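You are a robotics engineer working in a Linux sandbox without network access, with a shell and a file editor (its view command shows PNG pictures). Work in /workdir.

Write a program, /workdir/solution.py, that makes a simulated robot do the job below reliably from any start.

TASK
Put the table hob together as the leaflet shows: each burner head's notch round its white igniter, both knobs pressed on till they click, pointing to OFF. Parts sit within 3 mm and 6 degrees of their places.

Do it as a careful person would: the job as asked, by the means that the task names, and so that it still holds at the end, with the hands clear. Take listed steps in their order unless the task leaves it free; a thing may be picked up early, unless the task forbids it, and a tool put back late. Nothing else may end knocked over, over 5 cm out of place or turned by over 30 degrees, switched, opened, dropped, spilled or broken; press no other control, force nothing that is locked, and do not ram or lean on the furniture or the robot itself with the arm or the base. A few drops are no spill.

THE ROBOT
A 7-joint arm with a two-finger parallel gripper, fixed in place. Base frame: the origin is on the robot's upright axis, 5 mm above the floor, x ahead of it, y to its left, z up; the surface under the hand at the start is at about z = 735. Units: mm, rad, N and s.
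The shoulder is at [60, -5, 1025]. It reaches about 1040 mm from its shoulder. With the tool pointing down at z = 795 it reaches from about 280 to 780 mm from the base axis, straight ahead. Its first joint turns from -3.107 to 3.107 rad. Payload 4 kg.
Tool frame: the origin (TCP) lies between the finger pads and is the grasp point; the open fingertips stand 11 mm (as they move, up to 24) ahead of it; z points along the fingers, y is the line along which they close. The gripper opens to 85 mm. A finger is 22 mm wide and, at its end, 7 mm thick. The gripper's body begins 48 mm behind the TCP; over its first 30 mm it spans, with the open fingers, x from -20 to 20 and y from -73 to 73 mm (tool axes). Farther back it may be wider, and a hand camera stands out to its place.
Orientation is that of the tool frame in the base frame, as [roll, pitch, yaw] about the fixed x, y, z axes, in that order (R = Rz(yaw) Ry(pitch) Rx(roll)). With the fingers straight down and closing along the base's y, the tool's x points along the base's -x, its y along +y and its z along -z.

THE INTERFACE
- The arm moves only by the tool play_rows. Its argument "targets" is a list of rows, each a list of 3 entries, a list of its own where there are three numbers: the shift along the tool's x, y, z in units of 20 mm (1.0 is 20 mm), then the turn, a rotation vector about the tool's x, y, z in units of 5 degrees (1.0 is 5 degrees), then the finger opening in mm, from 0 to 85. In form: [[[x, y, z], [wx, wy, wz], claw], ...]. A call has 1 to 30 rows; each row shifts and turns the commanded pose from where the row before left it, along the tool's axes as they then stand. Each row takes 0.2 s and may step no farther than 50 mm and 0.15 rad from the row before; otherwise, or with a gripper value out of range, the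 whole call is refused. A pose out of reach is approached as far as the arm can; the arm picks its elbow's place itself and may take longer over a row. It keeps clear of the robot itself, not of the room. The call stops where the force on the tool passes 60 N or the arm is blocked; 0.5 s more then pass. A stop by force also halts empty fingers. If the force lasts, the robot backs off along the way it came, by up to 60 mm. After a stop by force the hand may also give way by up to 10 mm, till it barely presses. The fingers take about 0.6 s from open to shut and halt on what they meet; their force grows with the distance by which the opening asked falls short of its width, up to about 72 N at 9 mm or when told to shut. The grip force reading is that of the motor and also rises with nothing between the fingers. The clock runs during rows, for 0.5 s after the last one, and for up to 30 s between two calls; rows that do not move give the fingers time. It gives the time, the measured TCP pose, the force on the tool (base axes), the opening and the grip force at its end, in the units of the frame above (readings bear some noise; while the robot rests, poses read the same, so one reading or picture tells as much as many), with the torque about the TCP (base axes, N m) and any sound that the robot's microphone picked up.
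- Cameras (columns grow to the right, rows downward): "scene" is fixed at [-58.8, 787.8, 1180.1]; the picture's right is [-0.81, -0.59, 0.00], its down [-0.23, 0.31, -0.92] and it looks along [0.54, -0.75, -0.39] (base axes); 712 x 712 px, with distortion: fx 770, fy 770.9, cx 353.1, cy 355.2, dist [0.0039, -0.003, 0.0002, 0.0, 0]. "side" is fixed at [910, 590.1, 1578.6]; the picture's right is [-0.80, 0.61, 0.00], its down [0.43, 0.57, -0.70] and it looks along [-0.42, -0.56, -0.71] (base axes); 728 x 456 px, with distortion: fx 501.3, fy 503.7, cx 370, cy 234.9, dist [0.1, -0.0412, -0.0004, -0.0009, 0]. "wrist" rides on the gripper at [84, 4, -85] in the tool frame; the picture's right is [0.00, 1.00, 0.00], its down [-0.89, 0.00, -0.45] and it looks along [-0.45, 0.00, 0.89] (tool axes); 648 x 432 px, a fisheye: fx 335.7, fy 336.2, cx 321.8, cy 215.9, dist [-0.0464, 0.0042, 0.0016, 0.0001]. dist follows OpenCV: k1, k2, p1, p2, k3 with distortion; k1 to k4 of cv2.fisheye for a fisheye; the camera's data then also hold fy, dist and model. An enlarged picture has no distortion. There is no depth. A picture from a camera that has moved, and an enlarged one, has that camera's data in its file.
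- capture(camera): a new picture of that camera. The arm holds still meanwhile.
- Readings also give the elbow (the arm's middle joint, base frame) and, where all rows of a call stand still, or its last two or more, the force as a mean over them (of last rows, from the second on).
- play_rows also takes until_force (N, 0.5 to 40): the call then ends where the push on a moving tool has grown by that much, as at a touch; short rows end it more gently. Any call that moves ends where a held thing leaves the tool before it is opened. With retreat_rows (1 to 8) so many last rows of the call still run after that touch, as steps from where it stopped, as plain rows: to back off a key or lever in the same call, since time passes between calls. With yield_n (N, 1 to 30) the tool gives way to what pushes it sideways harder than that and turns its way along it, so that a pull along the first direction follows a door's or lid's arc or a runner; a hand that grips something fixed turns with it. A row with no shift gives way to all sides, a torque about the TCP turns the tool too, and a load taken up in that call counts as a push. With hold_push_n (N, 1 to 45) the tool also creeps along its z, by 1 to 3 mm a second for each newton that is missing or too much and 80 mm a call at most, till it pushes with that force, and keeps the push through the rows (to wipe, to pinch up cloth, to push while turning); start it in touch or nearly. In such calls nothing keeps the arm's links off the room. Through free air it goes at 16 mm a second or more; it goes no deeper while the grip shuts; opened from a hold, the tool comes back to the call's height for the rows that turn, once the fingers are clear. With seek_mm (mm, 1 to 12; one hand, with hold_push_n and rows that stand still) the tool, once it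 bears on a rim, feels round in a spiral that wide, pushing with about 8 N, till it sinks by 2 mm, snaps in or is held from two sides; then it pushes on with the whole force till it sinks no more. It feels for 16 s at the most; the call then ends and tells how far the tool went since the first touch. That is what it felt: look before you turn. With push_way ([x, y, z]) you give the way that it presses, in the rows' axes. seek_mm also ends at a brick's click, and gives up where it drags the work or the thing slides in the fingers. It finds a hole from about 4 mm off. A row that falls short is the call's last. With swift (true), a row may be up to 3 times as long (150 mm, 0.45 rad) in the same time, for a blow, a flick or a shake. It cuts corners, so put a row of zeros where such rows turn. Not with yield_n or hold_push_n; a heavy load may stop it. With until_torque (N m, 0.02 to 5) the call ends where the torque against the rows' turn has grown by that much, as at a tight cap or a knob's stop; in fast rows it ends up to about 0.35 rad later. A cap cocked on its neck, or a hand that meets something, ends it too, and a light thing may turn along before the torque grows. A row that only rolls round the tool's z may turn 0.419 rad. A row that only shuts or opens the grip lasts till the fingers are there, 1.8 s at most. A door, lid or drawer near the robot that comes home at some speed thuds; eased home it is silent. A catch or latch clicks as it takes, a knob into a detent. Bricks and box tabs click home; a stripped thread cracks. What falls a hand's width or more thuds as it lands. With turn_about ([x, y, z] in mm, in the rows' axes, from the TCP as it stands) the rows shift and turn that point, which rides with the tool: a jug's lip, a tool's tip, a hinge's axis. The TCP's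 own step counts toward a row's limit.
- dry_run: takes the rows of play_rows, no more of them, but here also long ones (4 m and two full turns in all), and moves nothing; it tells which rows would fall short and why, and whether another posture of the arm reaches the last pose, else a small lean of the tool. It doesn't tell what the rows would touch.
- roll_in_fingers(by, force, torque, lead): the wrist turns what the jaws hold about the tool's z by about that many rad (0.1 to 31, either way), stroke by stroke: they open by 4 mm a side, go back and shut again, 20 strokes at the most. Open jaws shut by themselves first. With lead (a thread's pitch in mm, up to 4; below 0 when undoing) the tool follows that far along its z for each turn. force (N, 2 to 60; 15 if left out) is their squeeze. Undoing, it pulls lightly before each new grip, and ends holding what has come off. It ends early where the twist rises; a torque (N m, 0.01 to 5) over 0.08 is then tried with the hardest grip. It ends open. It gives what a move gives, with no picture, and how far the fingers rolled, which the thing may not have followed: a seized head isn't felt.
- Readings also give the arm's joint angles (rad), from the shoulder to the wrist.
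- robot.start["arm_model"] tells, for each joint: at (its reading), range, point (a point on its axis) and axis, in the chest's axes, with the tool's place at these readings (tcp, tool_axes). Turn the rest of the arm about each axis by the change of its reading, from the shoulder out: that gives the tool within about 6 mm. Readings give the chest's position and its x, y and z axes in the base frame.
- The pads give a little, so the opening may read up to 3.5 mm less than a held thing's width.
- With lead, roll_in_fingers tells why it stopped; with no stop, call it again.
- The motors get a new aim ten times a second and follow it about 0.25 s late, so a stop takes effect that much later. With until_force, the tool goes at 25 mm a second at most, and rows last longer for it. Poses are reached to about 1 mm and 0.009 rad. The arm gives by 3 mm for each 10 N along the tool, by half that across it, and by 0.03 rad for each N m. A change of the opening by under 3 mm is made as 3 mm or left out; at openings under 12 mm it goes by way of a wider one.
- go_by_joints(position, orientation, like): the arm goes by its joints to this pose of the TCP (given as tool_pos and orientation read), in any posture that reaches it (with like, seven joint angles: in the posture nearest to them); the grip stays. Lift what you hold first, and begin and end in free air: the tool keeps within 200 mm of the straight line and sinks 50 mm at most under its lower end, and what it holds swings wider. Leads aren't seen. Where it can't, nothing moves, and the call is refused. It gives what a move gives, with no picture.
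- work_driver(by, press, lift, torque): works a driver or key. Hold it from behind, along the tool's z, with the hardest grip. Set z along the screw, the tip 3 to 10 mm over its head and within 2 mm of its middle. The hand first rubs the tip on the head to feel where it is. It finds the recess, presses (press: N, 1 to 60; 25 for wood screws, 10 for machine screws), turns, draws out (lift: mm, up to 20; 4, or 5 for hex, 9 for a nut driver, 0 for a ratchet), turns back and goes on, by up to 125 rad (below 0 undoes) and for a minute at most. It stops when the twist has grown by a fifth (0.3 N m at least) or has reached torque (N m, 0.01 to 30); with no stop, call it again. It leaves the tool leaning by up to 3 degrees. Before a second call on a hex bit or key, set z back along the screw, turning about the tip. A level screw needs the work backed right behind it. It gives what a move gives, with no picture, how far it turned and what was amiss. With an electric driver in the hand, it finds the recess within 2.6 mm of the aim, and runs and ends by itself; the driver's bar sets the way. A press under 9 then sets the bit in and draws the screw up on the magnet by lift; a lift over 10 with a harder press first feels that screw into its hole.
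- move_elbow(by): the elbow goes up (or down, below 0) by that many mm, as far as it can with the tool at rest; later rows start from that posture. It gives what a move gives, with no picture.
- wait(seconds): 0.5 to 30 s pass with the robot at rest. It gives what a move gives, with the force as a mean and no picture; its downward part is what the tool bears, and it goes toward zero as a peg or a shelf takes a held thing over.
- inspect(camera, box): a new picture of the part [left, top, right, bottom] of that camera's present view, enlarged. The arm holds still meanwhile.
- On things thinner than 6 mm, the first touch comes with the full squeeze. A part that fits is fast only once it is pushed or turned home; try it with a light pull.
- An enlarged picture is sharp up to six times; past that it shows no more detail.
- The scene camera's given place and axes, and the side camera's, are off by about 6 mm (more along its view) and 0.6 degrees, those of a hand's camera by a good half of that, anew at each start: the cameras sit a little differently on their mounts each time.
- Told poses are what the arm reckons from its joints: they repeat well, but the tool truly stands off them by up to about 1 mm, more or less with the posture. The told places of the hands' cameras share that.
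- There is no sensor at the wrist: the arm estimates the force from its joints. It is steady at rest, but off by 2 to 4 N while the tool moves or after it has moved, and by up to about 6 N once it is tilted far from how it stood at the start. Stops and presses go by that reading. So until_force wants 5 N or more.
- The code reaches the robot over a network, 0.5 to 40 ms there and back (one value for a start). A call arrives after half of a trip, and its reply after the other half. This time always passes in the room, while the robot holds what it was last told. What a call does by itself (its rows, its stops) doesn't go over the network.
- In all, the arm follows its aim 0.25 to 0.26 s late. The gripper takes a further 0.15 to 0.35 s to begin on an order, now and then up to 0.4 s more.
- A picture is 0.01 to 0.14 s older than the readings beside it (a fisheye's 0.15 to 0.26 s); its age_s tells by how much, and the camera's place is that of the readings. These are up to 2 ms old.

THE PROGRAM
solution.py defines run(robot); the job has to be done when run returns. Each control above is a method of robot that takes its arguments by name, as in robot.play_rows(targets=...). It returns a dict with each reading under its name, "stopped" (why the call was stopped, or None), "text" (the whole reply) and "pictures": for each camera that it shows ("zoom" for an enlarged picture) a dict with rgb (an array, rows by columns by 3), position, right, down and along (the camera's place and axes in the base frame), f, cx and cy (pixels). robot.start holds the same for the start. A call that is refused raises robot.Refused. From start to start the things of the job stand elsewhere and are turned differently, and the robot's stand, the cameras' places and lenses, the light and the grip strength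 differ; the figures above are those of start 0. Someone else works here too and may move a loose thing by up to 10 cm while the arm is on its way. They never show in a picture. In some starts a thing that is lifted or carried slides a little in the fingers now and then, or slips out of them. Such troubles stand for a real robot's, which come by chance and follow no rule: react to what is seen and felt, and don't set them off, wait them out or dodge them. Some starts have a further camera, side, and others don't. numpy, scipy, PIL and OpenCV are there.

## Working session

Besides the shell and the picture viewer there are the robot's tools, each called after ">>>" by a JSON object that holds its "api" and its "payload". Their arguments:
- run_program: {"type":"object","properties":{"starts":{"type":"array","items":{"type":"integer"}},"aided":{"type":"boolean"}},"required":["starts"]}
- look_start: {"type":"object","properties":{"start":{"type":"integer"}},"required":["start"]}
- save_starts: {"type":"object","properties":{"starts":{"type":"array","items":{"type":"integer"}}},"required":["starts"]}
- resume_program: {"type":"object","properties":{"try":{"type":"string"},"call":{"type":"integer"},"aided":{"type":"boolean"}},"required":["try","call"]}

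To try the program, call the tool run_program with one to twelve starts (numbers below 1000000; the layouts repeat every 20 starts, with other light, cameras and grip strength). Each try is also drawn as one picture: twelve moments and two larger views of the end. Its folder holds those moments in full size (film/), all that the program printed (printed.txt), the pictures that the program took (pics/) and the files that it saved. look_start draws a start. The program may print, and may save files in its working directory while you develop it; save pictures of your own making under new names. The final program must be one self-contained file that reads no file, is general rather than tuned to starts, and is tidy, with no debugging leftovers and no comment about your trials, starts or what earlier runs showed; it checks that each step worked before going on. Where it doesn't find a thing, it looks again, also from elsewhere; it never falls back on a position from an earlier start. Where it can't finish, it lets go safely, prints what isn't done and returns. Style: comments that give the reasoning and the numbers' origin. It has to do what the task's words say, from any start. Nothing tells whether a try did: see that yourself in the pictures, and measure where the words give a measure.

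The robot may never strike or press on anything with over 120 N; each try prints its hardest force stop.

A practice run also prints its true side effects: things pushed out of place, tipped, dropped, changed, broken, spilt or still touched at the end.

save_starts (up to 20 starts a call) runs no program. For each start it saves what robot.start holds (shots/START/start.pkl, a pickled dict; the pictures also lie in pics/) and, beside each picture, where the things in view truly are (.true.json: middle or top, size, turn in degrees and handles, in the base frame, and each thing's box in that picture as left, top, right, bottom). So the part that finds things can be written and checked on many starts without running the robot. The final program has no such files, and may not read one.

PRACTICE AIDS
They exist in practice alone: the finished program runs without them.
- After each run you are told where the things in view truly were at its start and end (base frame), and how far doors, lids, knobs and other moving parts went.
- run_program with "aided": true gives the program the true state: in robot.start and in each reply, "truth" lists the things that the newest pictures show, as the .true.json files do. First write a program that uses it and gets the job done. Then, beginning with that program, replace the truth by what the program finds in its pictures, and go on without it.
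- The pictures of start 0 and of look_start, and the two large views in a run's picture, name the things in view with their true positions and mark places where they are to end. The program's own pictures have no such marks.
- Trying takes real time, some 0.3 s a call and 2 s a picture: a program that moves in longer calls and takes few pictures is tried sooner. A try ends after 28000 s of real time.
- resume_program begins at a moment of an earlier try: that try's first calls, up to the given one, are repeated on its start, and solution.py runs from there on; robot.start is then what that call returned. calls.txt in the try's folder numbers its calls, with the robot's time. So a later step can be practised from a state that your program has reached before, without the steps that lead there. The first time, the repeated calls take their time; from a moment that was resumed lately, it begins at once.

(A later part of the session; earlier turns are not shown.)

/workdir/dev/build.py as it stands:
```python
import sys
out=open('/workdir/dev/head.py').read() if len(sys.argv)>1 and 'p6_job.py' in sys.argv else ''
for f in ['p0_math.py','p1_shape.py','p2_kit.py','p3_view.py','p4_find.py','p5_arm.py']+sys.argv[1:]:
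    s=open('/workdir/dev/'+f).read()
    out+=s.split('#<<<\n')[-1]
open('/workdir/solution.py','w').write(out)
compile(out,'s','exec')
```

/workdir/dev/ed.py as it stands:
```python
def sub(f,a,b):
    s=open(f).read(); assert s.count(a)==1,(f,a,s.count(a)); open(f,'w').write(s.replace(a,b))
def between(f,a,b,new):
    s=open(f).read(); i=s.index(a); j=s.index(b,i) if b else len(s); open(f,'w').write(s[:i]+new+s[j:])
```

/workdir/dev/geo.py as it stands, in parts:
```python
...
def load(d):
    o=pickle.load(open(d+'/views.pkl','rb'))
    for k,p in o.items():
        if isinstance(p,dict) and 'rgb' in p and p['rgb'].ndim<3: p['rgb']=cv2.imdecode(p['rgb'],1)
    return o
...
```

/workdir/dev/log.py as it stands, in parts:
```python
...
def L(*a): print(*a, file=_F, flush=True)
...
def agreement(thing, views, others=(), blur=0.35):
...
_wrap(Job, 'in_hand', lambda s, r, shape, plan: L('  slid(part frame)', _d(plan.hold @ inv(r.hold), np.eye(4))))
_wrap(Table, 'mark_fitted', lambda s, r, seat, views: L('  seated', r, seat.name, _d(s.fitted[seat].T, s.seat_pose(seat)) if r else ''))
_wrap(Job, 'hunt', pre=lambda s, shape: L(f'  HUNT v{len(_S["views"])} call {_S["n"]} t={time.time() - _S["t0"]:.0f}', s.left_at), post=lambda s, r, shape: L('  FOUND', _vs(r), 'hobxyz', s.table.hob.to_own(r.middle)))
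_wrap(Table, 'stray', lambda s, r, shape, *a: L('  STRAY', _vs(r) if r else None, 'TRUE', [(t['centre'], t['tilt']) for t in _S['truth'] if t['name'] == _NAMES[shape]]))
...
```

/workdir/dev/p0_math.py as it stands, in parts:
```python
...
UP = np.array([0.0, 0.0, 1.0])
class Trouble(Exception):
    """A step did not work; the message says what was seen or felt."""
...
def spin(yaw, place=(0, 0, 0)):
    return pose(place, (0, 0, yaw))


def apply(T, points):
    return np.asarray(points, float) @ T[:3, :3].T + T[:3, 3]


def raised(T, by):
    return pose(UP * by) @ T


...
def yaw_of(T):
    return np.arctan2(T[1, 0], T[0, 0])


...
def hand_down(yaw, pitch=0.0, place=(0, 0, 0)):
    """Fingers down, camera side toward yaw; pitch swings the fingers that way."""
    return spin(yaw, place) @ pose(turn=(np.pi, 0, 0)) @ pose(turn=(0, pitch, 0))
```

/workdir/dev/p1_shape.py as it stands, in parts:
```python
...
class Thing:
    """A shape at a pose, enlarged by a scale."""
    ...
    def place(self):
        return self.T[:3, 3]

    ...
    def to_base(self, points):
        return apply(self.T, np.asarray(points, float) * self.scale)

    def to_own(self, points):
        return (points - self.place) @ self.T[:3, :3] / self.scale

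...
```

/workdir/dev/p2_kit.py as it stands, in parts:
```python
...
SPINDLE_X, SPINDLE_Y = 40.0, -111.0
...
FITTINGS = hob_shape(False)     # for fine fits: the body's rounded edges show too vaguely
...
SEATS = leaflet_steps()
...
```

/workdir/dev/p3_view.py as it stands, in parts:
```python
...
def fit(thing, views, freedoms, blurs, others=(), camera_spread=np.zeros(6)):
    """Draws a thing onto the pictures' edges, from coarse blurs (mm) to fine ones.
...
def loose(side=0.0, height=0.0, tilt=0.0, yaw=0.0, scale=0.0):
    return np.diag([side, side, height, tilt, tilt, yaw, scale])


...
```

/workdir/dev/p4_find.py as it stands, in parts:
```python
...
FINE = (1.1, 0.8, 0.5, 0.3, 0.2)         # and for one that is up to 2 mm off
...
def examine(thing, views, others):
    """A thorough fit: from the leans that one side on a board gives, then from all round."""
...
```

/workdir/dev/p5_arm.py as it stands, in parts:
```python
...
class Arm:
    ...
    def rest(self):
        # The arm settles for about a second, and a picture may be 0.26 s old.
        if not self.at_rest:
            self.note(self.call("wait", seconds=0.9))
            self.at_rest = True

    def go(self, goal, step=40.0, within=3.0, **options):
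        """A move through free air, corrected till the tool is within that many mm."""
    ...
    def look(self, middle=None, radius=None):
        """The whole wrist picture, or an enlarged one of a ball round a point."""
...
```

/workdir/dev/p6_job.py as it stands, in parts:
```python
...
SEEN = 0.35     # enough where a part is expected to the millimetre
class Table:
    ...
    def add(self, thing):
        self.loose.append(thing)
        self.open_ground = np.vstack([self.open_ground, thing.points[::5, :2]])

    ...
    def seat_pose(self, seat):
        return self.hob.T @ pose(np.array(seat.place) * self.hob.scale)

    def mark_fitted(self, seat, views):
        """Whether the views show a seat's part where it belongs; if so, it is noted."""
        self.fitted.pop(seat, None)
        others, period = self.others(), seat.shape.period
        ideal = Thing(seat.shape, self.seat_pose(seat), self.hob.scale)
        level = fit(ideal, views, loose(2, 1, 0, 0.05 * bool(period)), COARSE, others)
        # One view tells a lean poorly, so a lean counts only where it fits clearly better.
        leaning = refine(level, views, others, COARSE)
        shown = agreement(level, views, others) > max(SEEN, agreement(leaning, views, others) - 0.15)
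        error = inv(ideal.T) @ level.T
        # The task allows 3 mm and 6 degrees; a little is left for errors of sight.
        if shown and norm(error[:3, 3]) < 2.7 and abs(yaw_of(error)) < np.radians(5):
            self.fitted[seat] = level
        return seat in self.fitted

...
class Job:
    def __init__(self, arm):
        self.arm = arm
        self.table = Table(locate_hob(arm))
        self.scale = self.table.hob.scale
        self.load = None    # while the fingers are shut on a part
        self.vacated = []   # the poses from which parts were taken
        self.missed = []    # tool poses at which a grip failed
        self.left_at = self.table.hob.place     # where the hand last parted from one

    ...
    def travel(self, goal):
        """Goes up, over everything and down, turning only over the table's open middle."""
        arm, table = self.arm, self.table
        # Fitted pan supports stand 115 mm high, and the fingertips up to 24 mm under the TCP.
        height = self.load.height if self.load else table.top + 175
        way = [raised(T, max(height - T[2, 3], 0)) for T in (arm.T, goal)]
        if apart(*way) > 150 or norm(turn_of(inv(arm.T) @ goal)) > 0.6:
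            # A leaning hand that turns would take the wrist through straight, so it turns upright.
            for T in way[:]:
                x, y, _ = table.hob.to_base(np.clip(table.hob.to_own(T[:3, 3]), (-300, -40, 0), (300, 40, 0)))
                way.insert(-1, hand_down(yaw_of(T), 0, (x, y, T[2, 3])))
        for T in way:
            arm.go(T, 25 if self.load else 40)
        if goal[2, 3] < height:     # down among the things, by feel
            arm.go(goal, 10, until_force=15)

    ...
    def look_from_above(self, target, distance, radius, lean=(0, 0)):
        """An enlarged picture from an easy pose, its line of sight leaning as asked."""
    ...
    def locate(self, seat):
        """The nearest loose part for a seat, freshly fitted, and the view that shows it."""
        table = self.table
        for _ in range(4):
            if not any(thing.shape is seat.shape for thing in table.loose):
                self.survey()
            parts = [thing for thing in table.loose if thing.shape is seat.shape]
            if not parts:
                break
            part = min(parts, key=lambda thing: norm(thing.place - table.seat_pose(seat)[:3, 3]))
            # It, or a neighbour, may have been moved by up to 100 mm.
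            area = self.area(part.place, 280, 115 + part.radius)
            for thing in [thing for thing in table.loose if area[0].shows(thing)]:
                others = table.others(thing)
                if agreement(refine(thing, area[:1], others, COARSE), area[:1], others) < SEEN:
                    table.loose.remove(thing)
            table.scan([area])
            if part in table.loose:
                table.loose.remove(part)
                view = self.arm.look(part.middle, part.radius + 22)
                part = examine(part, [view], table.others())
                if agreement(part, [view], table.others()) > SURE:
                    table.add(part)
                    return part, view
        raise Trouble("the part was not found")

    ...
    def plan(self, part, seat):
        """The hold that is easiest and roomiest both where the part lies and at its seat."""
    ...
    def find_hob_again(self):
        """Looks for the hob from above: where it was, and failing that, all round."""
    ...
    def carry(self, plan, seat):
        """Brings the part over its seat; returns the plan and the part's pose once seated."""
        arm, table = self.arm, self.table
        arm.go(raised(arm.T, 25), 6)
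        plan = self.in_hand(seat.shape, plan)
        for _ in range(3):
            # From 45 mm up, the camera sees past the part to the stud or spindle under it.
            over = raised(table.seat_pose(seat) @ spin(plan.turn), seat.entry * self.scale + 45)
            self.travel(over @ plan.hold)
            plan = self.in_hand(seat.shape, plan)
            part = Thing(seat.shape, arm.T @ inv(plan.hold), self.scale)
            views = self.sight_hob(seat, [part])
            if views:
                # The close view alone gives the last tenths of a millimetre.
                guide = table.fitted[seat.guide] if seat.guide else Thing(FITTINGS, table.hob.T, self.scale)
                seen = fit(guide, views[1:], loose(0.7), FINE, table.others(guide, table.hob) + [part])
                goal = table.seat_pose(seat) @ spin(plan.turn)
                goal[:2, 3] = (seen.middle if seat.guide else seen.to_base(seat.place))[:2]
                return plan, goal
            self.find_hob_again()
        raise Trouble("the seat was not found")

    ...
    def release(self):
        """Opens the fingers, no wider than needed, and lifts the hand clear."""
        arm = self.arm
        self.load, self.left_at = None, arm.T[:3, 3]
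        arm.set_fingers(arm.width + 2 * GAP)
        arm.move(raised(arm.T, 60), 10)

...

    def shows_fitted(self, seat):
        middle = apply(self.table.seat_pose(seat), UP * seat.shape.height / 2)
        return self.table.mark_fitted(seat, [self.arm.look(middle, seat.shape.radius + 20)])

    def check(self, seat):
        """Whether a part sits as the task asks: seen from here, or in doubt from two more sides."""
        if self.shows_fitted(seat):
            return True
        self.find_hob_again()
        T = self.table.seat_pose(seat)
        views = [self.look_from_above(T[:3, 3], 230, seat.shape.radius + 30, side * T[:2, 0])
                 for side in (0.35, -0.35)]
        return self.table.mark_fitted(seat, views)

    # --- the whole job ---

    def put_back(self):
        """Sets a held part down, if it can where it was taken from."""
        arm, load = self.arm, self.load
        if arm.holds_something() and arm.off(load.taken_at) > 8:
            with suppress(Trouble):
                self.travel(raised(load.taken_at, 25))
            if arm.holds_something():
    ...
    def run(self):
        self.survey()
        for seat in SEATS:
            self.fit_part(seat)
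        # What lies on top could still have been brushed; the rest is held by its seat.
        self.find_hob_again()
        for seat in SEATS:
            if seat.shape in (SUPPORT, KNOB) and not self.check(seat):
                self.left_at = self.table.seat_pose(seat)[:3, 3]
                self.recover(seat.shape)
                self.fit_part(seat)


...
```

```bash
cd /workdir/runs; for s in 7 38; do grep -h seated 015_start$s/log.txt | cut -c1-80 | tail -8; done; grep -h -B9 -A9 -E "lowered.*-1[01]\.[0-9] " 015_start7/log.txt 015_start19/log.txt | grep -E "hob moved|goal shift|slid|lowered|seek|push|TEXT \[.+\]" | cut -c1-250; grep -h twist 015_start{2,38}/log.txt | cut -c1-130
```

```text
  seated True left pan support [-1.6  0.4  0.2 -0.   0.   0.2]
  seated True right pan support [-0.6  0.5  0.2 -0.  -0.   0.2]
  seated True left knob [-0.1 -0.1  0.6 -0.   0.   0.3]
  seated True right knob [ 0.1 -0.4  0.1 -0.   0.  -0.3]
  seated True left pan support [-1.6  1.9  0.2 -0.   0.   0.3]
  seated True right pan support [-0.6  1.9  0.1 -0.   0.   0.2]
  seated True left knob [ 0.2  1.2  0.1 -0.  -0.  -0.1]
  seated True right knob [ 0.3  1.3  0.2 -0.  -0.  -0.5]
  seated True left pan support [-0.3  0.1  0.2 -0.  -0.   0.4]
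  seated True right pan support [ 0.4  1.5  0.2 -0.  -0.   0.3]
  seated True left knob [-0.1  0.1  0.4  0.  -0.   0.2]
  seated True right knob [ 0.2 -0.2  0.3  0.  -0.   0.1]
  seated True left pan support [ 0.1  0.3  0.5 -0.  -0.   0.4]
  seated True right pan support [ 0.8  2.3  0.3  0.  -0.   0.4]
  seated True left knob [ 0.6  0.5  0.3  0.  -0.   0.4]
  seated True right knob [ 0.8  0.5  0.2 -0.  -0.  -0.1]
  hob moved True [ 0.2 -0.3  0.   0.  -0.  -0. ]
  goal shift [-0.1 -0.1]
  slid(part frame) [-0.3 -0.3  0.1 -0.  -0.1  0. ]
  lowered [ -2.   -0.2 -10.9  -0.1   0.1   0.1]
    #564 play_rows {'hold_push_n': 10, 'push_way': [0.19572824146051707, 0.0005811905535399627, 0.9806580024209837], 'seek_mm': 3} z=841.8 F=[-0.4, -1.1, 2.2] w=30.4 g=41.1 stopped in row 12: it sank and bears again, or is held from two sides; the co
    #565 play_rows {'hold_push_n': 3, 'push_way': [0.19572824146051707, 0.0005811905535399627, 0.9806580024209837]} z=841.8 F=[-0.7, -1.2, 3.9] w=30.4 g=41.5  
    #567 play_rows {'hold_push_n': 44, 'push_way': [0.1918040533984453, 0.0015630825124473913, 0.9814319955417112]} z=840.4 F=[-7.1, -7.3, 43.1] w=30.4 g=41.8  {'heard': 'snap'}
    #568 play_rows {'hold_push_n': 3, 'push_way': [0.1918040533984453, 0.0015630825124473913, 0.9814319955417112]} z=840.4 F=[-0.1, -0.9, 1.7] w=30.4 g=41.1  
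  slid(part frame) [ 0.1  0.2 -1.5 -0.  -0.1 -0.1]
  hob moved True [ 0.1  0.4  0.   0.  -0.  -0. ]
  goal shift [-0.  -0.1]
  slid(part frame) [-0.1 -0.1 -0.1  0.1 -0.  -0. ]
  lowered [  0.3   0.1 -11.1   0.1   0.1   0.1]
    #640 play_rows {'hold_push_n': 10, 'push_way': [0.0029999955000021648, 0.0005926508881601563, 0.9999953243850317], 'seek_mm': 3} z=851.0 F=[-1.3, -1.2, 1.9] w=11.6 g=51.8 stopped in row 14: it sank and bears again, or is held from two sides; the 
    #641 play_rows {'hold_push_n': 3, 'push_way': [0.0029999955000021648, 0.0005926508881601563, 0.9999953243850317]} z=851.0 F=[-1.6, -1.2, 3.8] w=11.6 g=51.5  
    #643 play_rows {'hold_push_n': 44, 'push_way': [0.0029999955000020173, 0.0005926508881604719, 0.9999953243850317]} z=849.6 F=[-11.1, -7.3, 43.1] w=11.6 g=52.2  {'heard': 'snap'}
    #644 play_rows {'hold_push_n': 3, 'push_way': [0.0029999955000020173, 0.0005926508881604719, 0.9999953243850317]} z=849.6 F=[-2.4, -1.6, 3.6] w=11.6 g=52.4  
  slid(part frame) [-0.1 -0.1  0.3 -0.  -0.   0. ]
  hob moved True [-0.  0.  0.  0.  0. -0.]
  goal shift [-0.  0.]
  slid(part frame) [ 0.2  0.2 -0.   0.1  0.  -0. ]
  lowered [  0.3   0.1 -11.5   0.    0.1   0.1]
    #839 play_rows {'hold_push_n': 10, 'push_way': [-0.006999942833473393, -0.0015926138966497172, 0.9999742318586536], 'seek_mm': 3} z=846.9 F=[-1.0, 0.4, 1.8] w=11.9 g=41.6 stopped in row 12: it sank and bears again, or is held from two sides; the 
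    #840 play_rows {'hold_push_n': 3, 'push_way': [-0.006999942833473393, -0.0015926138966497172, 0.9999742318586536]} z=846.9 F=[-1.2, 0.5, 3.1] w=11.9 g=40.5  
    #842 play_rows {'hold_push_n': 44, 'push_way': [0.001999998666666898, -0.003592638676017049, 0.9999915464406071]} z=845.6 F=[-10.5, 4.6, 46.0] w=11.9 g=41.7  {'heard': 'snap'}
    #843 play_rows {'hold_push_n': 3, 'push_way': [0.001999998666666898, -0.003592638676017049, 0.9999915464406071]} z=845.7 F=[-3.8, 0.3, 3.7] w=11.9 g=40.7  
    #1 go_by_joints twist [0.792, 0.155, 0.044, 1.56, -0.003, 1.222, -0.002] [380.0, 301.7, 1092.0]
    #39 play_rows twist [-0.101, 0.321, -1.011, 2.091, -0.613, 0.679, 1.628] [205.1, 383.1, 997.3]
    #42 play_rows twist [0.84, 0.545, -0.429, 1.33, 0.223, 1.312, 0.756] [292.3, 450.1, 998.3]
    #45 go_by_joints twist [0.688, 0.119, -0.038, 1.567, 0.007, 1.255, -0.014] [377.9, 279.7, 1103.2]
    #537 play_rows twist [0.094, 0.555, -1.037, 1.859, 0.541, 1.031, 2.44] [328.9, 286.2, 921.7]
    #543 play_rows twist [0.161, 0.613, -0.937, 1.951, 0.628, 0.869, 2.375] [327.1, 286.8, 870.2]
    #559 play_rows twist [0.103, 0.564, -1.014, 1.894, 0.559, 0.976, 2.443] [328.2, 286.4, 908.7]
    #563 play_rows twist [0.218, 0.686, -0.956, 1.611, 0.592, 1.169, 2.496] [383.4, 330.1, 923.2]
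    #566 go_by_joints twist [0.653, 0.12, -0.08, 1.564, 0.017, 1.26, -0.03] [376.9, 279.5, 1103.7]
    #1 go_by_joints twist [0.059, 0.017, -0.157, 1.696, 0.002, 1.227, 0.007] [428.9, 82.1, 1097.4]
    #39 play_rows twist [-0.642, 0.525, -1.203, 2.007, -0.215, 0.567, 1.23] [409.2, 273.3, 992.0]
    #42 play_rows twist [0.19, 0.576, -0.641, 1.365, 0.346, 1.309, 0.646] [483.0, 267.3, 992.2]
    #45 go_by_joints twist [-0.115, 0.028, -0.353, 1.681, 0.014, 1.237, -0.024] [429.1, 86.8, 1099.7]
    #48 play_rows twist [-0.464, 0.639, -1.004, 1.731, -0.058, 0.588, 1.019] [541.4, 266.4, 993.0]
    #51 play_rows twist [0.227, 0.679, -0.552, 1.152, 0.337, 1.4, 0.555] [541.6, 265.3, 993.1]
    #54 go_by_joints twist [-0.099, 0.023, -0.333, 1.686, 0.007, 1.232, -0.01] [428.5, 86.8, 1099.4]
    #636 play_rows twist [-0.321, 0.288, -1.203, 2.178, 0.222, 0.709, 0.501] [275.7, 236.8, 929.7]
    #641 play_rows twist [-0.04, 0.656, -0.866, 1.571, 0.531, 1.164, 0.562] [479.1, 219.6, 930.2]
    #658 play_rows twist [-0.422, 0.831, -1.271, 1.754, 0.848, 1.229, 1.97] [471.2, 130.2, 902.2]
    #682 play_rows twist [-0.288, 0.305, -0.689, 1.391, 0.195, 1.504, -0.168] [466.2, 83.3, 1100.6]
    #684 go_by_joints twist [-0.103, 0.024, -0.337, 1.684, 0.009, 1.236, -0.012] [428.5, 86.4, 1099.6]
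```

```bash
cd /workdir/dev && cat > seat.py <<'E'
import glob,re,sys,numpy as np,collections
np.set_printoptions(precision=1,suppress=True,linewidth=200)
D=collections.defaultdict(list)
num=lambda l:np.array(re.findall(r'-?\d+\.?\d*',l[l.rindex('['):]),float)
for d in sorted(glob.glob('/workdir/runs/*/log.txt')):
    if d.split('/')[-2][:3]<sys.argv[1]: continue
    seen=set();g=None
    for l in open(d):
        if 'goal shift' in l: g=np.linalg.norm(num(l))
        if 'lowered' in l: lo=num(l)
        if 'seated True' in l:
            nm=l.split('True ')[1].split(' [')[0]; x=num(l)
            D[nm.split()[-1]+('2' if nm in seen else '')].append((np.linalg.norm(x[:2]),x[2],x[5],g,np.linalg.norm(lo[:2]),lo[2])); seen.add(nm)
for k,v in D.items():
    v=np.array(v); P=lambda a:np.percentile(a,[50,90,100]); print(k,len(v),'xy',P(v[:,0]),'z',P(abs(v[:,1])),'yaw',P(abs(v[:,2])),'goal',P(v[:,3]),'lowxy',P(v[:,4]),'lowz',P(-v[:,5]),'corr %.2f'%np.corrcoef(v[:,0],v[:,3])[0,1])
E
python3 seat.py 011
```

```text
dish 44 xy [0.6 1.1 1.7] z [0.6 0.8 1. ] yaw [0. 0. 0.] goal [0.1 0.2 0.4] lowxy [0.6 0.9 1.4] lowz [0.5 0.8 1. ] corr 0.22
head 40 xy [0.4 0.7 0.9] z [0.3 0.5 0.6] yaw [0.2 0.4 0.6] goal [0.1 0.1 0.2] lowxy [0.4 0.7 1.1] lowz [0.5 0.8 1. ] corr -0.40
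cap 36 xy [0.9 1.3 1.4] z [0.6 0.8 1. ] yaw [0. 0. 0.] goal [0.4 0.8 0.9] lowxy [0.4 1.  1.4] lowz [0.9 1.1 1.4] corr 0.28
support 36 xy [0.9 1.6 2.1] z [0.2 0.6 0.9] yaw [0.2 0.4 0.5] goal [0.7 1.2 1.4] lowxy [0.4 1.  1. ] lowz [-0.1  0.4  0.7] corr 0.31
knob 34 xy [0.3 0.5 0.6] z [0.3 0.5 0.6] yaw [0.2 0.3 0.9] goal [0.1 0.2 0.5] lowxy [0.3 0.7 2. ] lowz [ 2.2 11.1 11.8] corr 0.10
support2 32 xy [1.1 2.2 2.5] z [0.3 0.8 1.1] yaw [0.2 0.4 0.4] goal [0.1 0.5 0.5] lowxy [0.4 0.8 1.3] lowz [ 2.2 11.6 11.8] corr -0.01
knob2 32 xy [0.4 1.  1.3] z [0.2 0.3 0.4] yaw [0.2 0.5 0.8] goal [0.1 0.5 0.5] lowxy [0.4 0.8 1.3] lowz [ 2.2 11.6 11.8] corr 0.07
```

```bash
cd /workdir/dev && python3 - <<'E'
from ed import *
f='p6_job.py'
between(f,'            # A leaning hand that turns','        for T in way:\n            arm.go','''            # A load keeps to its goal's lane, so that a knob doesn't pass over the burners.
            lane = np.clip(table.hob.to_own(goal[:3, 3])[1], SPINDLE_Y if self.load else -40, 40)
            for T in way[:]:
                x, y, _ = table.hob.to_base((np.clip(table.hob.to_own(T[:3, 3])[0], -300, 300), lane, 0))
                # Upright, since a leaning hand that turns takes the wrist through straight.
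                way.insert(-1, hand_down(yaw_of(T), 0, (x, y, T[2, 3])))
''')
sub(f,'''            # It, or a neighbour, may''','''            self.last_seen = part.place
            # It, or a neighbour, may''')
sub(f,'''        table.loose.remove(part)
        views = [top_view, arm.look(part.middle, part.radius + 15)]
        part = examine(part, views, table.others())
        if min(agreement(part, [view], table.others()) for view in views) < SEEN:
            raise Trouble("the part is no longer where it was")
''','''        views, others = [top_view, arm.look(part.middle, part.radius + 15)], table.others(part)
        noted, part = part, examine(part, views, others)
        if min(agreement(part, [view], others) for view in views) < SEEN:
            raise Trouble("the part is no longer where it was")
        table.loose.remove(noted)
''')
s=open(f).read().replace('left_at','last_seen').replace('# where the hand last parted from one','# where the present part was last seen or held'); open(f,'w').write(s)
between(f,'                # The close view alone','                return plan, goal','''                # The close view alone gives the last tenths of a millimetre. A guide has some
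                # play itself, so the aim lies between its middle and the true place.
                others = table.others(table.hob) + [part]
                fittings = Thing(FITTINGS, table.hob.T, self.scale)
                aims = [fit(fittings, views[1:], loose(0.7), FINE, others).to_base(seat.place)]
                if seat.guide:
                    others.remove(table.fitted[seat.guide])
                    aims.append(fit(table.fitted[seat.guide], views[1:], loose(0.7), FINE, others).place)
                goal = table.seat_pose(seat) @ spin(plan.turn)
                goal[:2, 3] = np.mean(aims, axis=0)[:2]
''')
sub(f,'def mark_fitted(self, seat, views):\n        """Whether the views show a seat\'s part where it belongs; if so, it is noted."""','def mark_fitted(self, seat, views, within):\n        """Whether the views show a part within that many mm of its seat; if so, it is noted."""')
sub(f,'''        # The task allows 3 mm and 6 degrees; a little is left for errors of sight.
        if shown and norm(error[:3, 3]) < 2.7 and''','''        if shown and norm(error[:3, 3]) < within and''')
between(f,'    def shows_fitted(','    # --- the whole job','''    def check(self, seat, within=2.7):
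        """Whether a part sits as asked: seen from here, or in doubt from two more sides.

        The task allows 3 mm and 6 degrees; a little of that is left for errors of sight.
        """
        table, radius = self.table, seat.shape.radius + 20
        middle = apply(table.seat_pose(seat), UP * seat.shape.height / 2)
        if table.mark_fitted(seat, [self.arm.look(middle, radius)], within):
            return True
        self.find_hob_again()
        T = table.seat_pose(seat)
        views = [self.look_from_above(T[:3, 3], 240, radius + 10, side * T[:2, 0]) for side in (0.35, -0.35)]
        return table.mark_fitted(seat, views, within)

''')
sub(f,'''        # What lies on top could still have been brushed; the rest is held by its seat.
''','''        # What lies on top could still have been brushed off; the rest is held by its seat.
        # This look is from farther away, and errs by up to 1.5 mm more.
''')
sub(f,'and not self.check(seat):','and not self.check(seat, 4.0):')
sub('log.py','lambda s, r, seat, views: L(','lambda s, r, seat, views, w: L(')
sub('log.py','s.left_at','s.last_seen')
E
cat > drop.py <<'E'
#<<<


# ===== harness: drop parts, then let the job recover =====
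_carry = Job.carry; _done = set()
def _dropcarry(self, plan, seat):
    arm, table = self.arm, self.table; i = SEATS.index(seat)
    rng = np.random.default_rng(int(abs(table.hob.place[0]) * 10) + i)
    if i in _done or rng.random() < .2: return _carry(self, plan, seat)
    _done.add(i)
    arm.go(raised(arm.T, 25), 6)
    side = np.sign(seat.place[0]); r = seat.shape.radius
    x = side * (179 + rng.uniform(-0.2, 0.9) * r) if rng.random() < .45 else seat.place[0] + side * rng.uniform(3, 70)
    goal = table.hob.T @ spin(plan.turn, np.array([x, seat.place[1] + rng.uniform(-5, 5), 0]) * self.scale) @ plan.hold
    goal[2, 3] = self.load.height
    self.travel(goal); arm.rest(); self.release()
    raise Trouble(f"HARNESS {x:.0f}")
Job.carry = _dropcarry
E
python3 build.py p6_job.py log.py drop.py
```

```text
(no output)
```

>>> {"api": "run_program", "payload": {"starts": [6,10,11,12,13,17], "aided": true}}

```text
start 6: the program ran to its end; ended at 2573 s after 1371 calls; force stops 0; side effects: none; picture: runs/016_start6/film.png
truly, at the start (base frame, mm): table hob middle [522.0, -24.0, 785.0], turned -105.0 degrees; drip dish middle [489.0, 349.0, 762.0], turned 70.0 degrees; large burner head middle [688.0, 220.0, 767.0], turned 158.0 degrees; large burner cap middle [554.0, 236.0, 760.0], turned 4.0 degrees; pan support middle [628.0, 367.0, 782.0], turned -143.0 degrees; drip dish middle [386.0, -395.0, 762.0], turned -52.0 degrees; small burner head middle [600.0, -332.0, 767.0], turned 147.0 degrees; small burner cap middle [532.0, -295.0, 760.0], turned -164.0 degrees; pan support middle [646.0, -490.0, 779.0], turned 75.0 degrees; hob knob middle [412.0, 255.0, 767.0], turned -139.0 degrees; hob knob middle [397.0, -291.0, 767.0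], turned 159.0 degrees; parts board middle [503.0, -372.0, 751.0], turned -97.0 degrees
truly, at the end (base frame, mm): table hob middle [522.0, -24.0, 785.0], turned -105.0 degrees; drip dish middle [559.0, 51.0, 809.0], turned 56.0 degrees; large burner head middle [560.0, 51.0, 821.0], turned -104.0 degrees; large burner cap middle [561.0, 52.0, 833.0], turned 158.0 degrees; pan support middle [561.0, 51.0, 828.0], turned -15.0 degrees; drip dish middle [516.0, -108.0, 809.0], turned -79.0 degrees; small burner head middle [517.0, -108.0, 821.0], turned -106.0 degrees; small burner cap middle [517.0, -108.0, 833.0], turned -61.0 degrees; pan support middle [517.0, -108.0, 828.0], turned 165.0 degrees; hob knob middle [448.0, 35.0, 816.0], turned -105.0 degrees; hob knob middle [429.0, -38.0, 816.0], turned -105.0 degrees
right drip dish: HARNESS 111
large burner head: HARNESS -151
small burner head: the part is no longer where it was
small burner head: HARNESS 189
large burner cap: HARNESS -108
small burner cap: HARNESS 130
left pan support: HARNESS -122
right pan support: HARNESS 108
left knob: HARNESS -105
right knob: HARNESS 74
The hob is put together.

start 10: the program ran to its end; ended at 2400 s after 1264 calls; force stops 0; side effects: none; picture: runs/016_start10/film.png
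truly, at the start (base frame, mm): table hob middle [538.0, 225.0, 778.0], turned -63.0 degrees; drip dish middle [234.0, 580.0, 754.0], turned 96.0 degrees; large burner head middle [466.0, 463.0, 759.0], turned 18.0 degrees; large burner cap middle [366.0, 446.0, 752.0], turned 22.0 degrees; pan support middle [462.0, 679.0, 771.0], turned 47.0 degrees; drip dish middle [588.0, -220.0, 754.0], turned 130.0 degrees; small burner head middle [753.0, 78.0, 759.0], turned -141.0 degrees; small burner cap middle [522.0, -73.0, 752.0], turned 155.0 degrees; pan support middle [788.0, -64.0, 774.0], turned 100.0 degrees; hob knob middle [287.0, 435.0, 759.0], turned -36.0 degrees; hob knob middle [585.0, -16.0, 759.0], turned 20.0 degrees
truly, at the end (base frame, mm): table hob middle [538.0, 225.0, 778.0], turned -63.0 degrees; drip dish middle [514.0, 308.0, 802.0], turned 79.0 degrees; large burner head middle [514.0, 309.0, 815.0], turned -63.0 degrees; large burner cap middle [514.0, 309.0, 827.0], turned 4.0 degrees; pan support middle [515.0, 308.0, 822.0], turned -62.0 degrees; drip dish middle [591.0, 157.0, 802.0], turned -130.0 degrees; small burner head middle [592.0, 158.0, 815.0], turned -62.0 degrees; small burner cap middle [592.0, 157.0, 827.0], turned 121.0 degrees; pan support middle [592.0, 157.0, 822.0], turned -153.0 degrees; hob knob middle [440.0, 218.0, 810.0], turned -62.0 degrees; hob knob middle [476.0, 149.0, 810.0], turned -62.0 degrees
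right drip dish: HARNESS 231
large burner head: HARNESS -199
small burner head: HARNESS 196
small burner cap: HARNESS 178
left pan support: HARNESS -225
right pan support: HARNESS 102
left knob: HARNESS -67
right knob: HARNESS 107
The hob is put together.

start 11: the program ran to its end; ended at 5530 s after 2656 calls; force stops 0; side effects: none; picture: runs/016_start11/film.png
truly, at the start (base frame, mm): table hob middle [441.0, 79.0, 769.0], turned -64.0 degrees; drip dish middle [267.0, 426.0, 746.0], turned 157.0 degrees; large burner head middle [538.0, 394.0, 751.0], turned 152.0 degrees; large burner cap middle [421.0, 311.0, 744.0], turned -55.0 degrees; pan support middle [440.0, 534.0, 765.0], turned -7.0 degrees; drip dish middle [522.0, -348.0, 746.0], turned 49.0 degrees; small burner head middle [686.0, -112.0, 751.0], turned -104.0 degrees; small burner cap middle [581.0, -110.0, 744.0], turned 91.0 degrees; pan support middle [752.0, -250.0, 763.0], turned -25.0 degrees; hob knob middle [306.0, 290.0, 751.0], turned -41.0 degrees; hob knob middle [434.0, -212.0, 751.0], turned 97.0 degrees; parts board middle [385.0, 404.0, 735.0], turned -63.0 degrees
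truly, at the end (base frame, mm): table hob middle [442.0, 79.0, 769.0], turned -64.0 degrees; drip dish middle [422.0, 159.0, 792.0], turned 65.0 degrees; large burner head middle [421.0, 159.0, 804.0], turned -64.0 degrees; large burner cap middle [422.0, 159.0, 816.0], turned 135.0 degrees; pan support middle [421.0, 159.0, 811.0], turned -154.0 degrees; drip dish middle [492.0, 14.0, 792.0], turned 139.0 degrees; small burner head middle [492.0, 13.0, 804.0], turned -64.0 degrees; small burner cap middle [492.0, 13.0, 816.0], turned 87.0 degrees; pan support middle [492.0, 13.0, 811.0], turned 116.0 degrees; hob knob middle [759.0, -244.0, 754.0], turned 121.0 degrees; hob knob middle [348.0, 75.0, 799.0], turned -64.0 degrees
left drip dish: HARNESS -124
right drip dish: HARNESS 205
large burner head: HARNESS -185
large burner head: the part is no longer where it was
small burner head: HARNESS 188
large burner cap: HARNESS -185
small burner cap: HARNESS 189
left pan support: HARNESS -193
right pan support: HARNESS 226
left knob: HARNESS -185
left knob: the stray part was not found
right knob: the part was not found
right knob: the stray part was not found
right knob: the part was not found
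right knob: the stray part was not found
right knob: the part was not found
right knob: the stray part was not found
Stopped, as the right knob could not be fitted. Not fitted: right knob.

start 12: the program ran to its end; ended at 4937 s after 2445 calls; force stops 0; side effects: hob knob0 on the floor; picture: runs/016_start12/film.png
truly, at the start (base frame, mm): table hob middle [371.0, 295.0, 775.0], turned -27.0 degrees; drip dish middle [-15.0, 484.0, 753.0], turned -174.0 degrees; large burner head middle [243.0, 623.0, 758.0], turned 139.0 degrees; large burner cap middle [139.0, 483.0, 751.0], turned 80.0 degrees; pan support middle [80.0, 625.0, 772.0], turned 118.0 degrees; drip dish middle [653.0, -3.0, 753.0], turned 124.0 degrees; small burner head middle [650.0, 281.0, 758.0], turned 178.0 degrees; small burner cap middle [528.0, 134.0, 751.0], turned -96.0 degrees; pan support middle [753.0, 156.0, 772.0], turned -104.0 degrees; hob knob middle [71.0, 387.0, 758.0], turned -119.0 degrees; hob knob middle [549.0, 31.0, 758.0], turned -105.0 degrees; parts board middle [83.0, 546.0, 742.0], turned -28.0 degrees; table hob leaflet middle [575.0, 558.0, 868.0], turned -36.0 degrees
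truly, at the end (base frame, mm): table hob middle [371.0, 295.0, 775.0], turned -27.0 degrees; drip dish middle [305.0, 347.0, 799.0], turned -137.0 degrees; large burner head middle [306.0, 347.0, 811.0], turned -26.0 degrees; large burner cap middle [306.0, 348.0, 823.0], turned 51.0 degrees; pan support middle [305.0, 347.0, 818.0], turned 63.0 degrees; drip dish middle [451.0, 274.0, 799.0], turned -150.0 degrees; small burner head middle [451.0, 273.0, 811.0], turned -23.0 degrees; small burner cap middle [451.0, 273.0, 823.0], turned 150.0 degrees; pan support middle [452.0, 274.0, 818.0], turned -117.0 degrees; hob knob middle [8.0, 267.0, 10.0], turned 50.0 degrees; hob knob middle [299.0, 235.0, 806.0], turned -26.0 degrees
left drip dish: HARNESS -153
right drip dish: HARNESS 216
large burner head: HARNESS -200
small burner head: HARNESS 188
large burner cap: HARNESS -199
standing a part up: the grip is 46.4 mm wide, not 53.7
small burner cap: HARNESS 188
standing a part up: the grip is 34.8 mm wide, not 42.6
small burner cap: the part is no longer where it was
left pan support: HARNESS -207
right pan support: HARNESS 181
left knob: HARNESS -186
right knob: the part was not found
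right knob: the stray part was not found
right knob: the part was not found
right knob: the stray part was not found
right knob: the part was not found
right knob: the stray part was not found
Stopped, as the right knob could not be fitted. Not fitted: right knob.

start 13: the program ran to its end; ended at 3187 s after 1626 calls; force stops 0; side effects: none; picture: runs/016_start13/film.png
truly, at the start (base frame, mm): table hob middle [437.0, 136.0, 777.0], turned -57.0 degrees; drip dish middle [208.0, 454.0, 751.0], turned -104.0 degrees; large burner head middle [455.0, 429.0, 757.0], turned 70.0 degrees; large burner cap middle [344.0, 377.0, 749.0], turned 55.0 degrees; pan support middle [357.0, 596.0, 770.0], turned 5.0 degrees; drip dish middle [534.0, -276.0, 751.0], turned -39.0 degrees; small burner head middle [709.0, 24.0, 749.0], turned 128.0 degrees; small burner cap middle [533.0, -109.0, 749.0], turned -100.0 degrees; pan support middle [691.0, -188.0, 772.0], turned -154.0 degrees; hob knob middle [208.0, 307.0, 753.0], turned -32.0 degrees; hob knob middle [431.0, -142.0, 748.0], turned 163.0 degrees; parts board middle [631.0, -170.0, 740.0], turned -65.0 degrees; table hob leaflet middle [765.0, 239.0, 863.0], turned -57.0 degrees
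truly, at the end (base frame, mm): table hob middle [437.0, 136.0, 777.0], turned -57.0 degrees; drip dish middle [403.0, 220.0, 802.0], turned 140.0 degrees; large burner head middle [404.0, 220.0, 816.0], turned -57.0 degrees; large burner cap middle [404.0, 220.0, 828.0], turned -165.0 degrees; pan support middle [403.0, 221.0, 823.0], turned 33.0 degrees; drip dish middle [500.0, 72.0, 802.0], turned 1.0 degrees; small burner head middle [500.0, 71.0, 816.0], turned -58.0 degrees; small burner cap middle [501.0, 71.0, 828.0], turned -180.0 degrees; pan support middle [500.0, 72.0, 823.0], turned -147.0 degrees; hob knob middle [336.0, 119.0, 810.0], turned -57.0 degrees; hob knob middle [380.0, 51.0, 810.0], turned -57.0 degrees
left drip dish: HARNESS -108
right drip dish: HARNESS 206
large burner head: HARNESS -186
small burner head: HARNESS 180
large burner cap: HARNESS -187
small burner cap: HARNESS 185
right pan support: HARNESS 155
left knob: HARNESS -92
The hob is put together.

start 17: the program ran to its end; ended at 2840 s after 1368 calls; force stops 0; side effects: none; picture: runs/016_start17/film.png
truly, at the start (base frame, mm): table hob middle [357.0, 316.0, 777.0], turned -46.0 degrees; drip dish middle [-44.0, 535.0, 753.0], turned -19.0 degrees; large burner head middle [301.0, 646.0, 759.0], turned 41.0 degrees; large burner cap middle [181.0, 535.0, 751.0], turned 149.0 degrees; pan support middle [97.0, 719.0, 773.0], turned -140.0 degrees; drip dish middle [671.0, -38.0, 753.0], turned -128.0 degrees; small burner head middle [636.0, 279.0, 759.0], turned -92.0 degrees; small burner cap middle [567.0, 196.0, 751.0], turned 139.0 degrees; pan support middle [784.0, 248.0, 773.0], turned -89.0 degrees; hob knob middle [119.0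, 437.0, 758.0], turned -81.0 degrees; hob knob middle [561.0, 55.0, 758.0], turned -151.0 degrees; parts board middle [650.0, 131.0, 742.0], turned -35.0 degrees
truly, at the end (base frame, mm): table hob middle [357.0, 316.0, 777.0], turned -46.0 degrees; drip dish middle [311.0, 389.0, 801.0], turned -19.0 degrees; large burner head middle [291.0, 412.0, 818.0], turned -38.0 degrees; large burner cap middle [181.0, 535.0, 751.0], turned 149.0 degrees; pan support middle [97.0, 719.0, 773.0], turned -140.0 degrees; drip dish middle [427.0, 268.0, 801.0], turned -130.0 degrees; small burner head middle [636.0, 279.0, 758.0], turned -92.0 degrees; small burner cap middle [567.0, 196.0, 751.0], turned 139.0 degrees; pan support middle [784.0, 248.0, 773.0], turned -89.0 degrees; hob knob middle [119.0, 437.0, 758.0], turned -81.0 degrees; hob knob middle [561.0, 55.0, 758.0], turned -151.0 degrees
left drip dish: HARNESS -112
right drip dish: HARNESS 153
large burner head: HARNESS -99
large burner head: the grip is 55.9 mm wide, not 53.5
large burner head: the seat was not found
large burner head: the seat was not found
large burner head: the seat was not found
large burner head: the seat was not found
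large burner head: the seat was not found
large burner head: the seat was not found
large burner head: the seat was not found
large burner head: the seat was not found
Stopped, as the large burner head could not be fitted. Not fitted: large burner head, small burner head, large burner cap, small burner cap, left pan support, right pan support, left knob, right knob.
```

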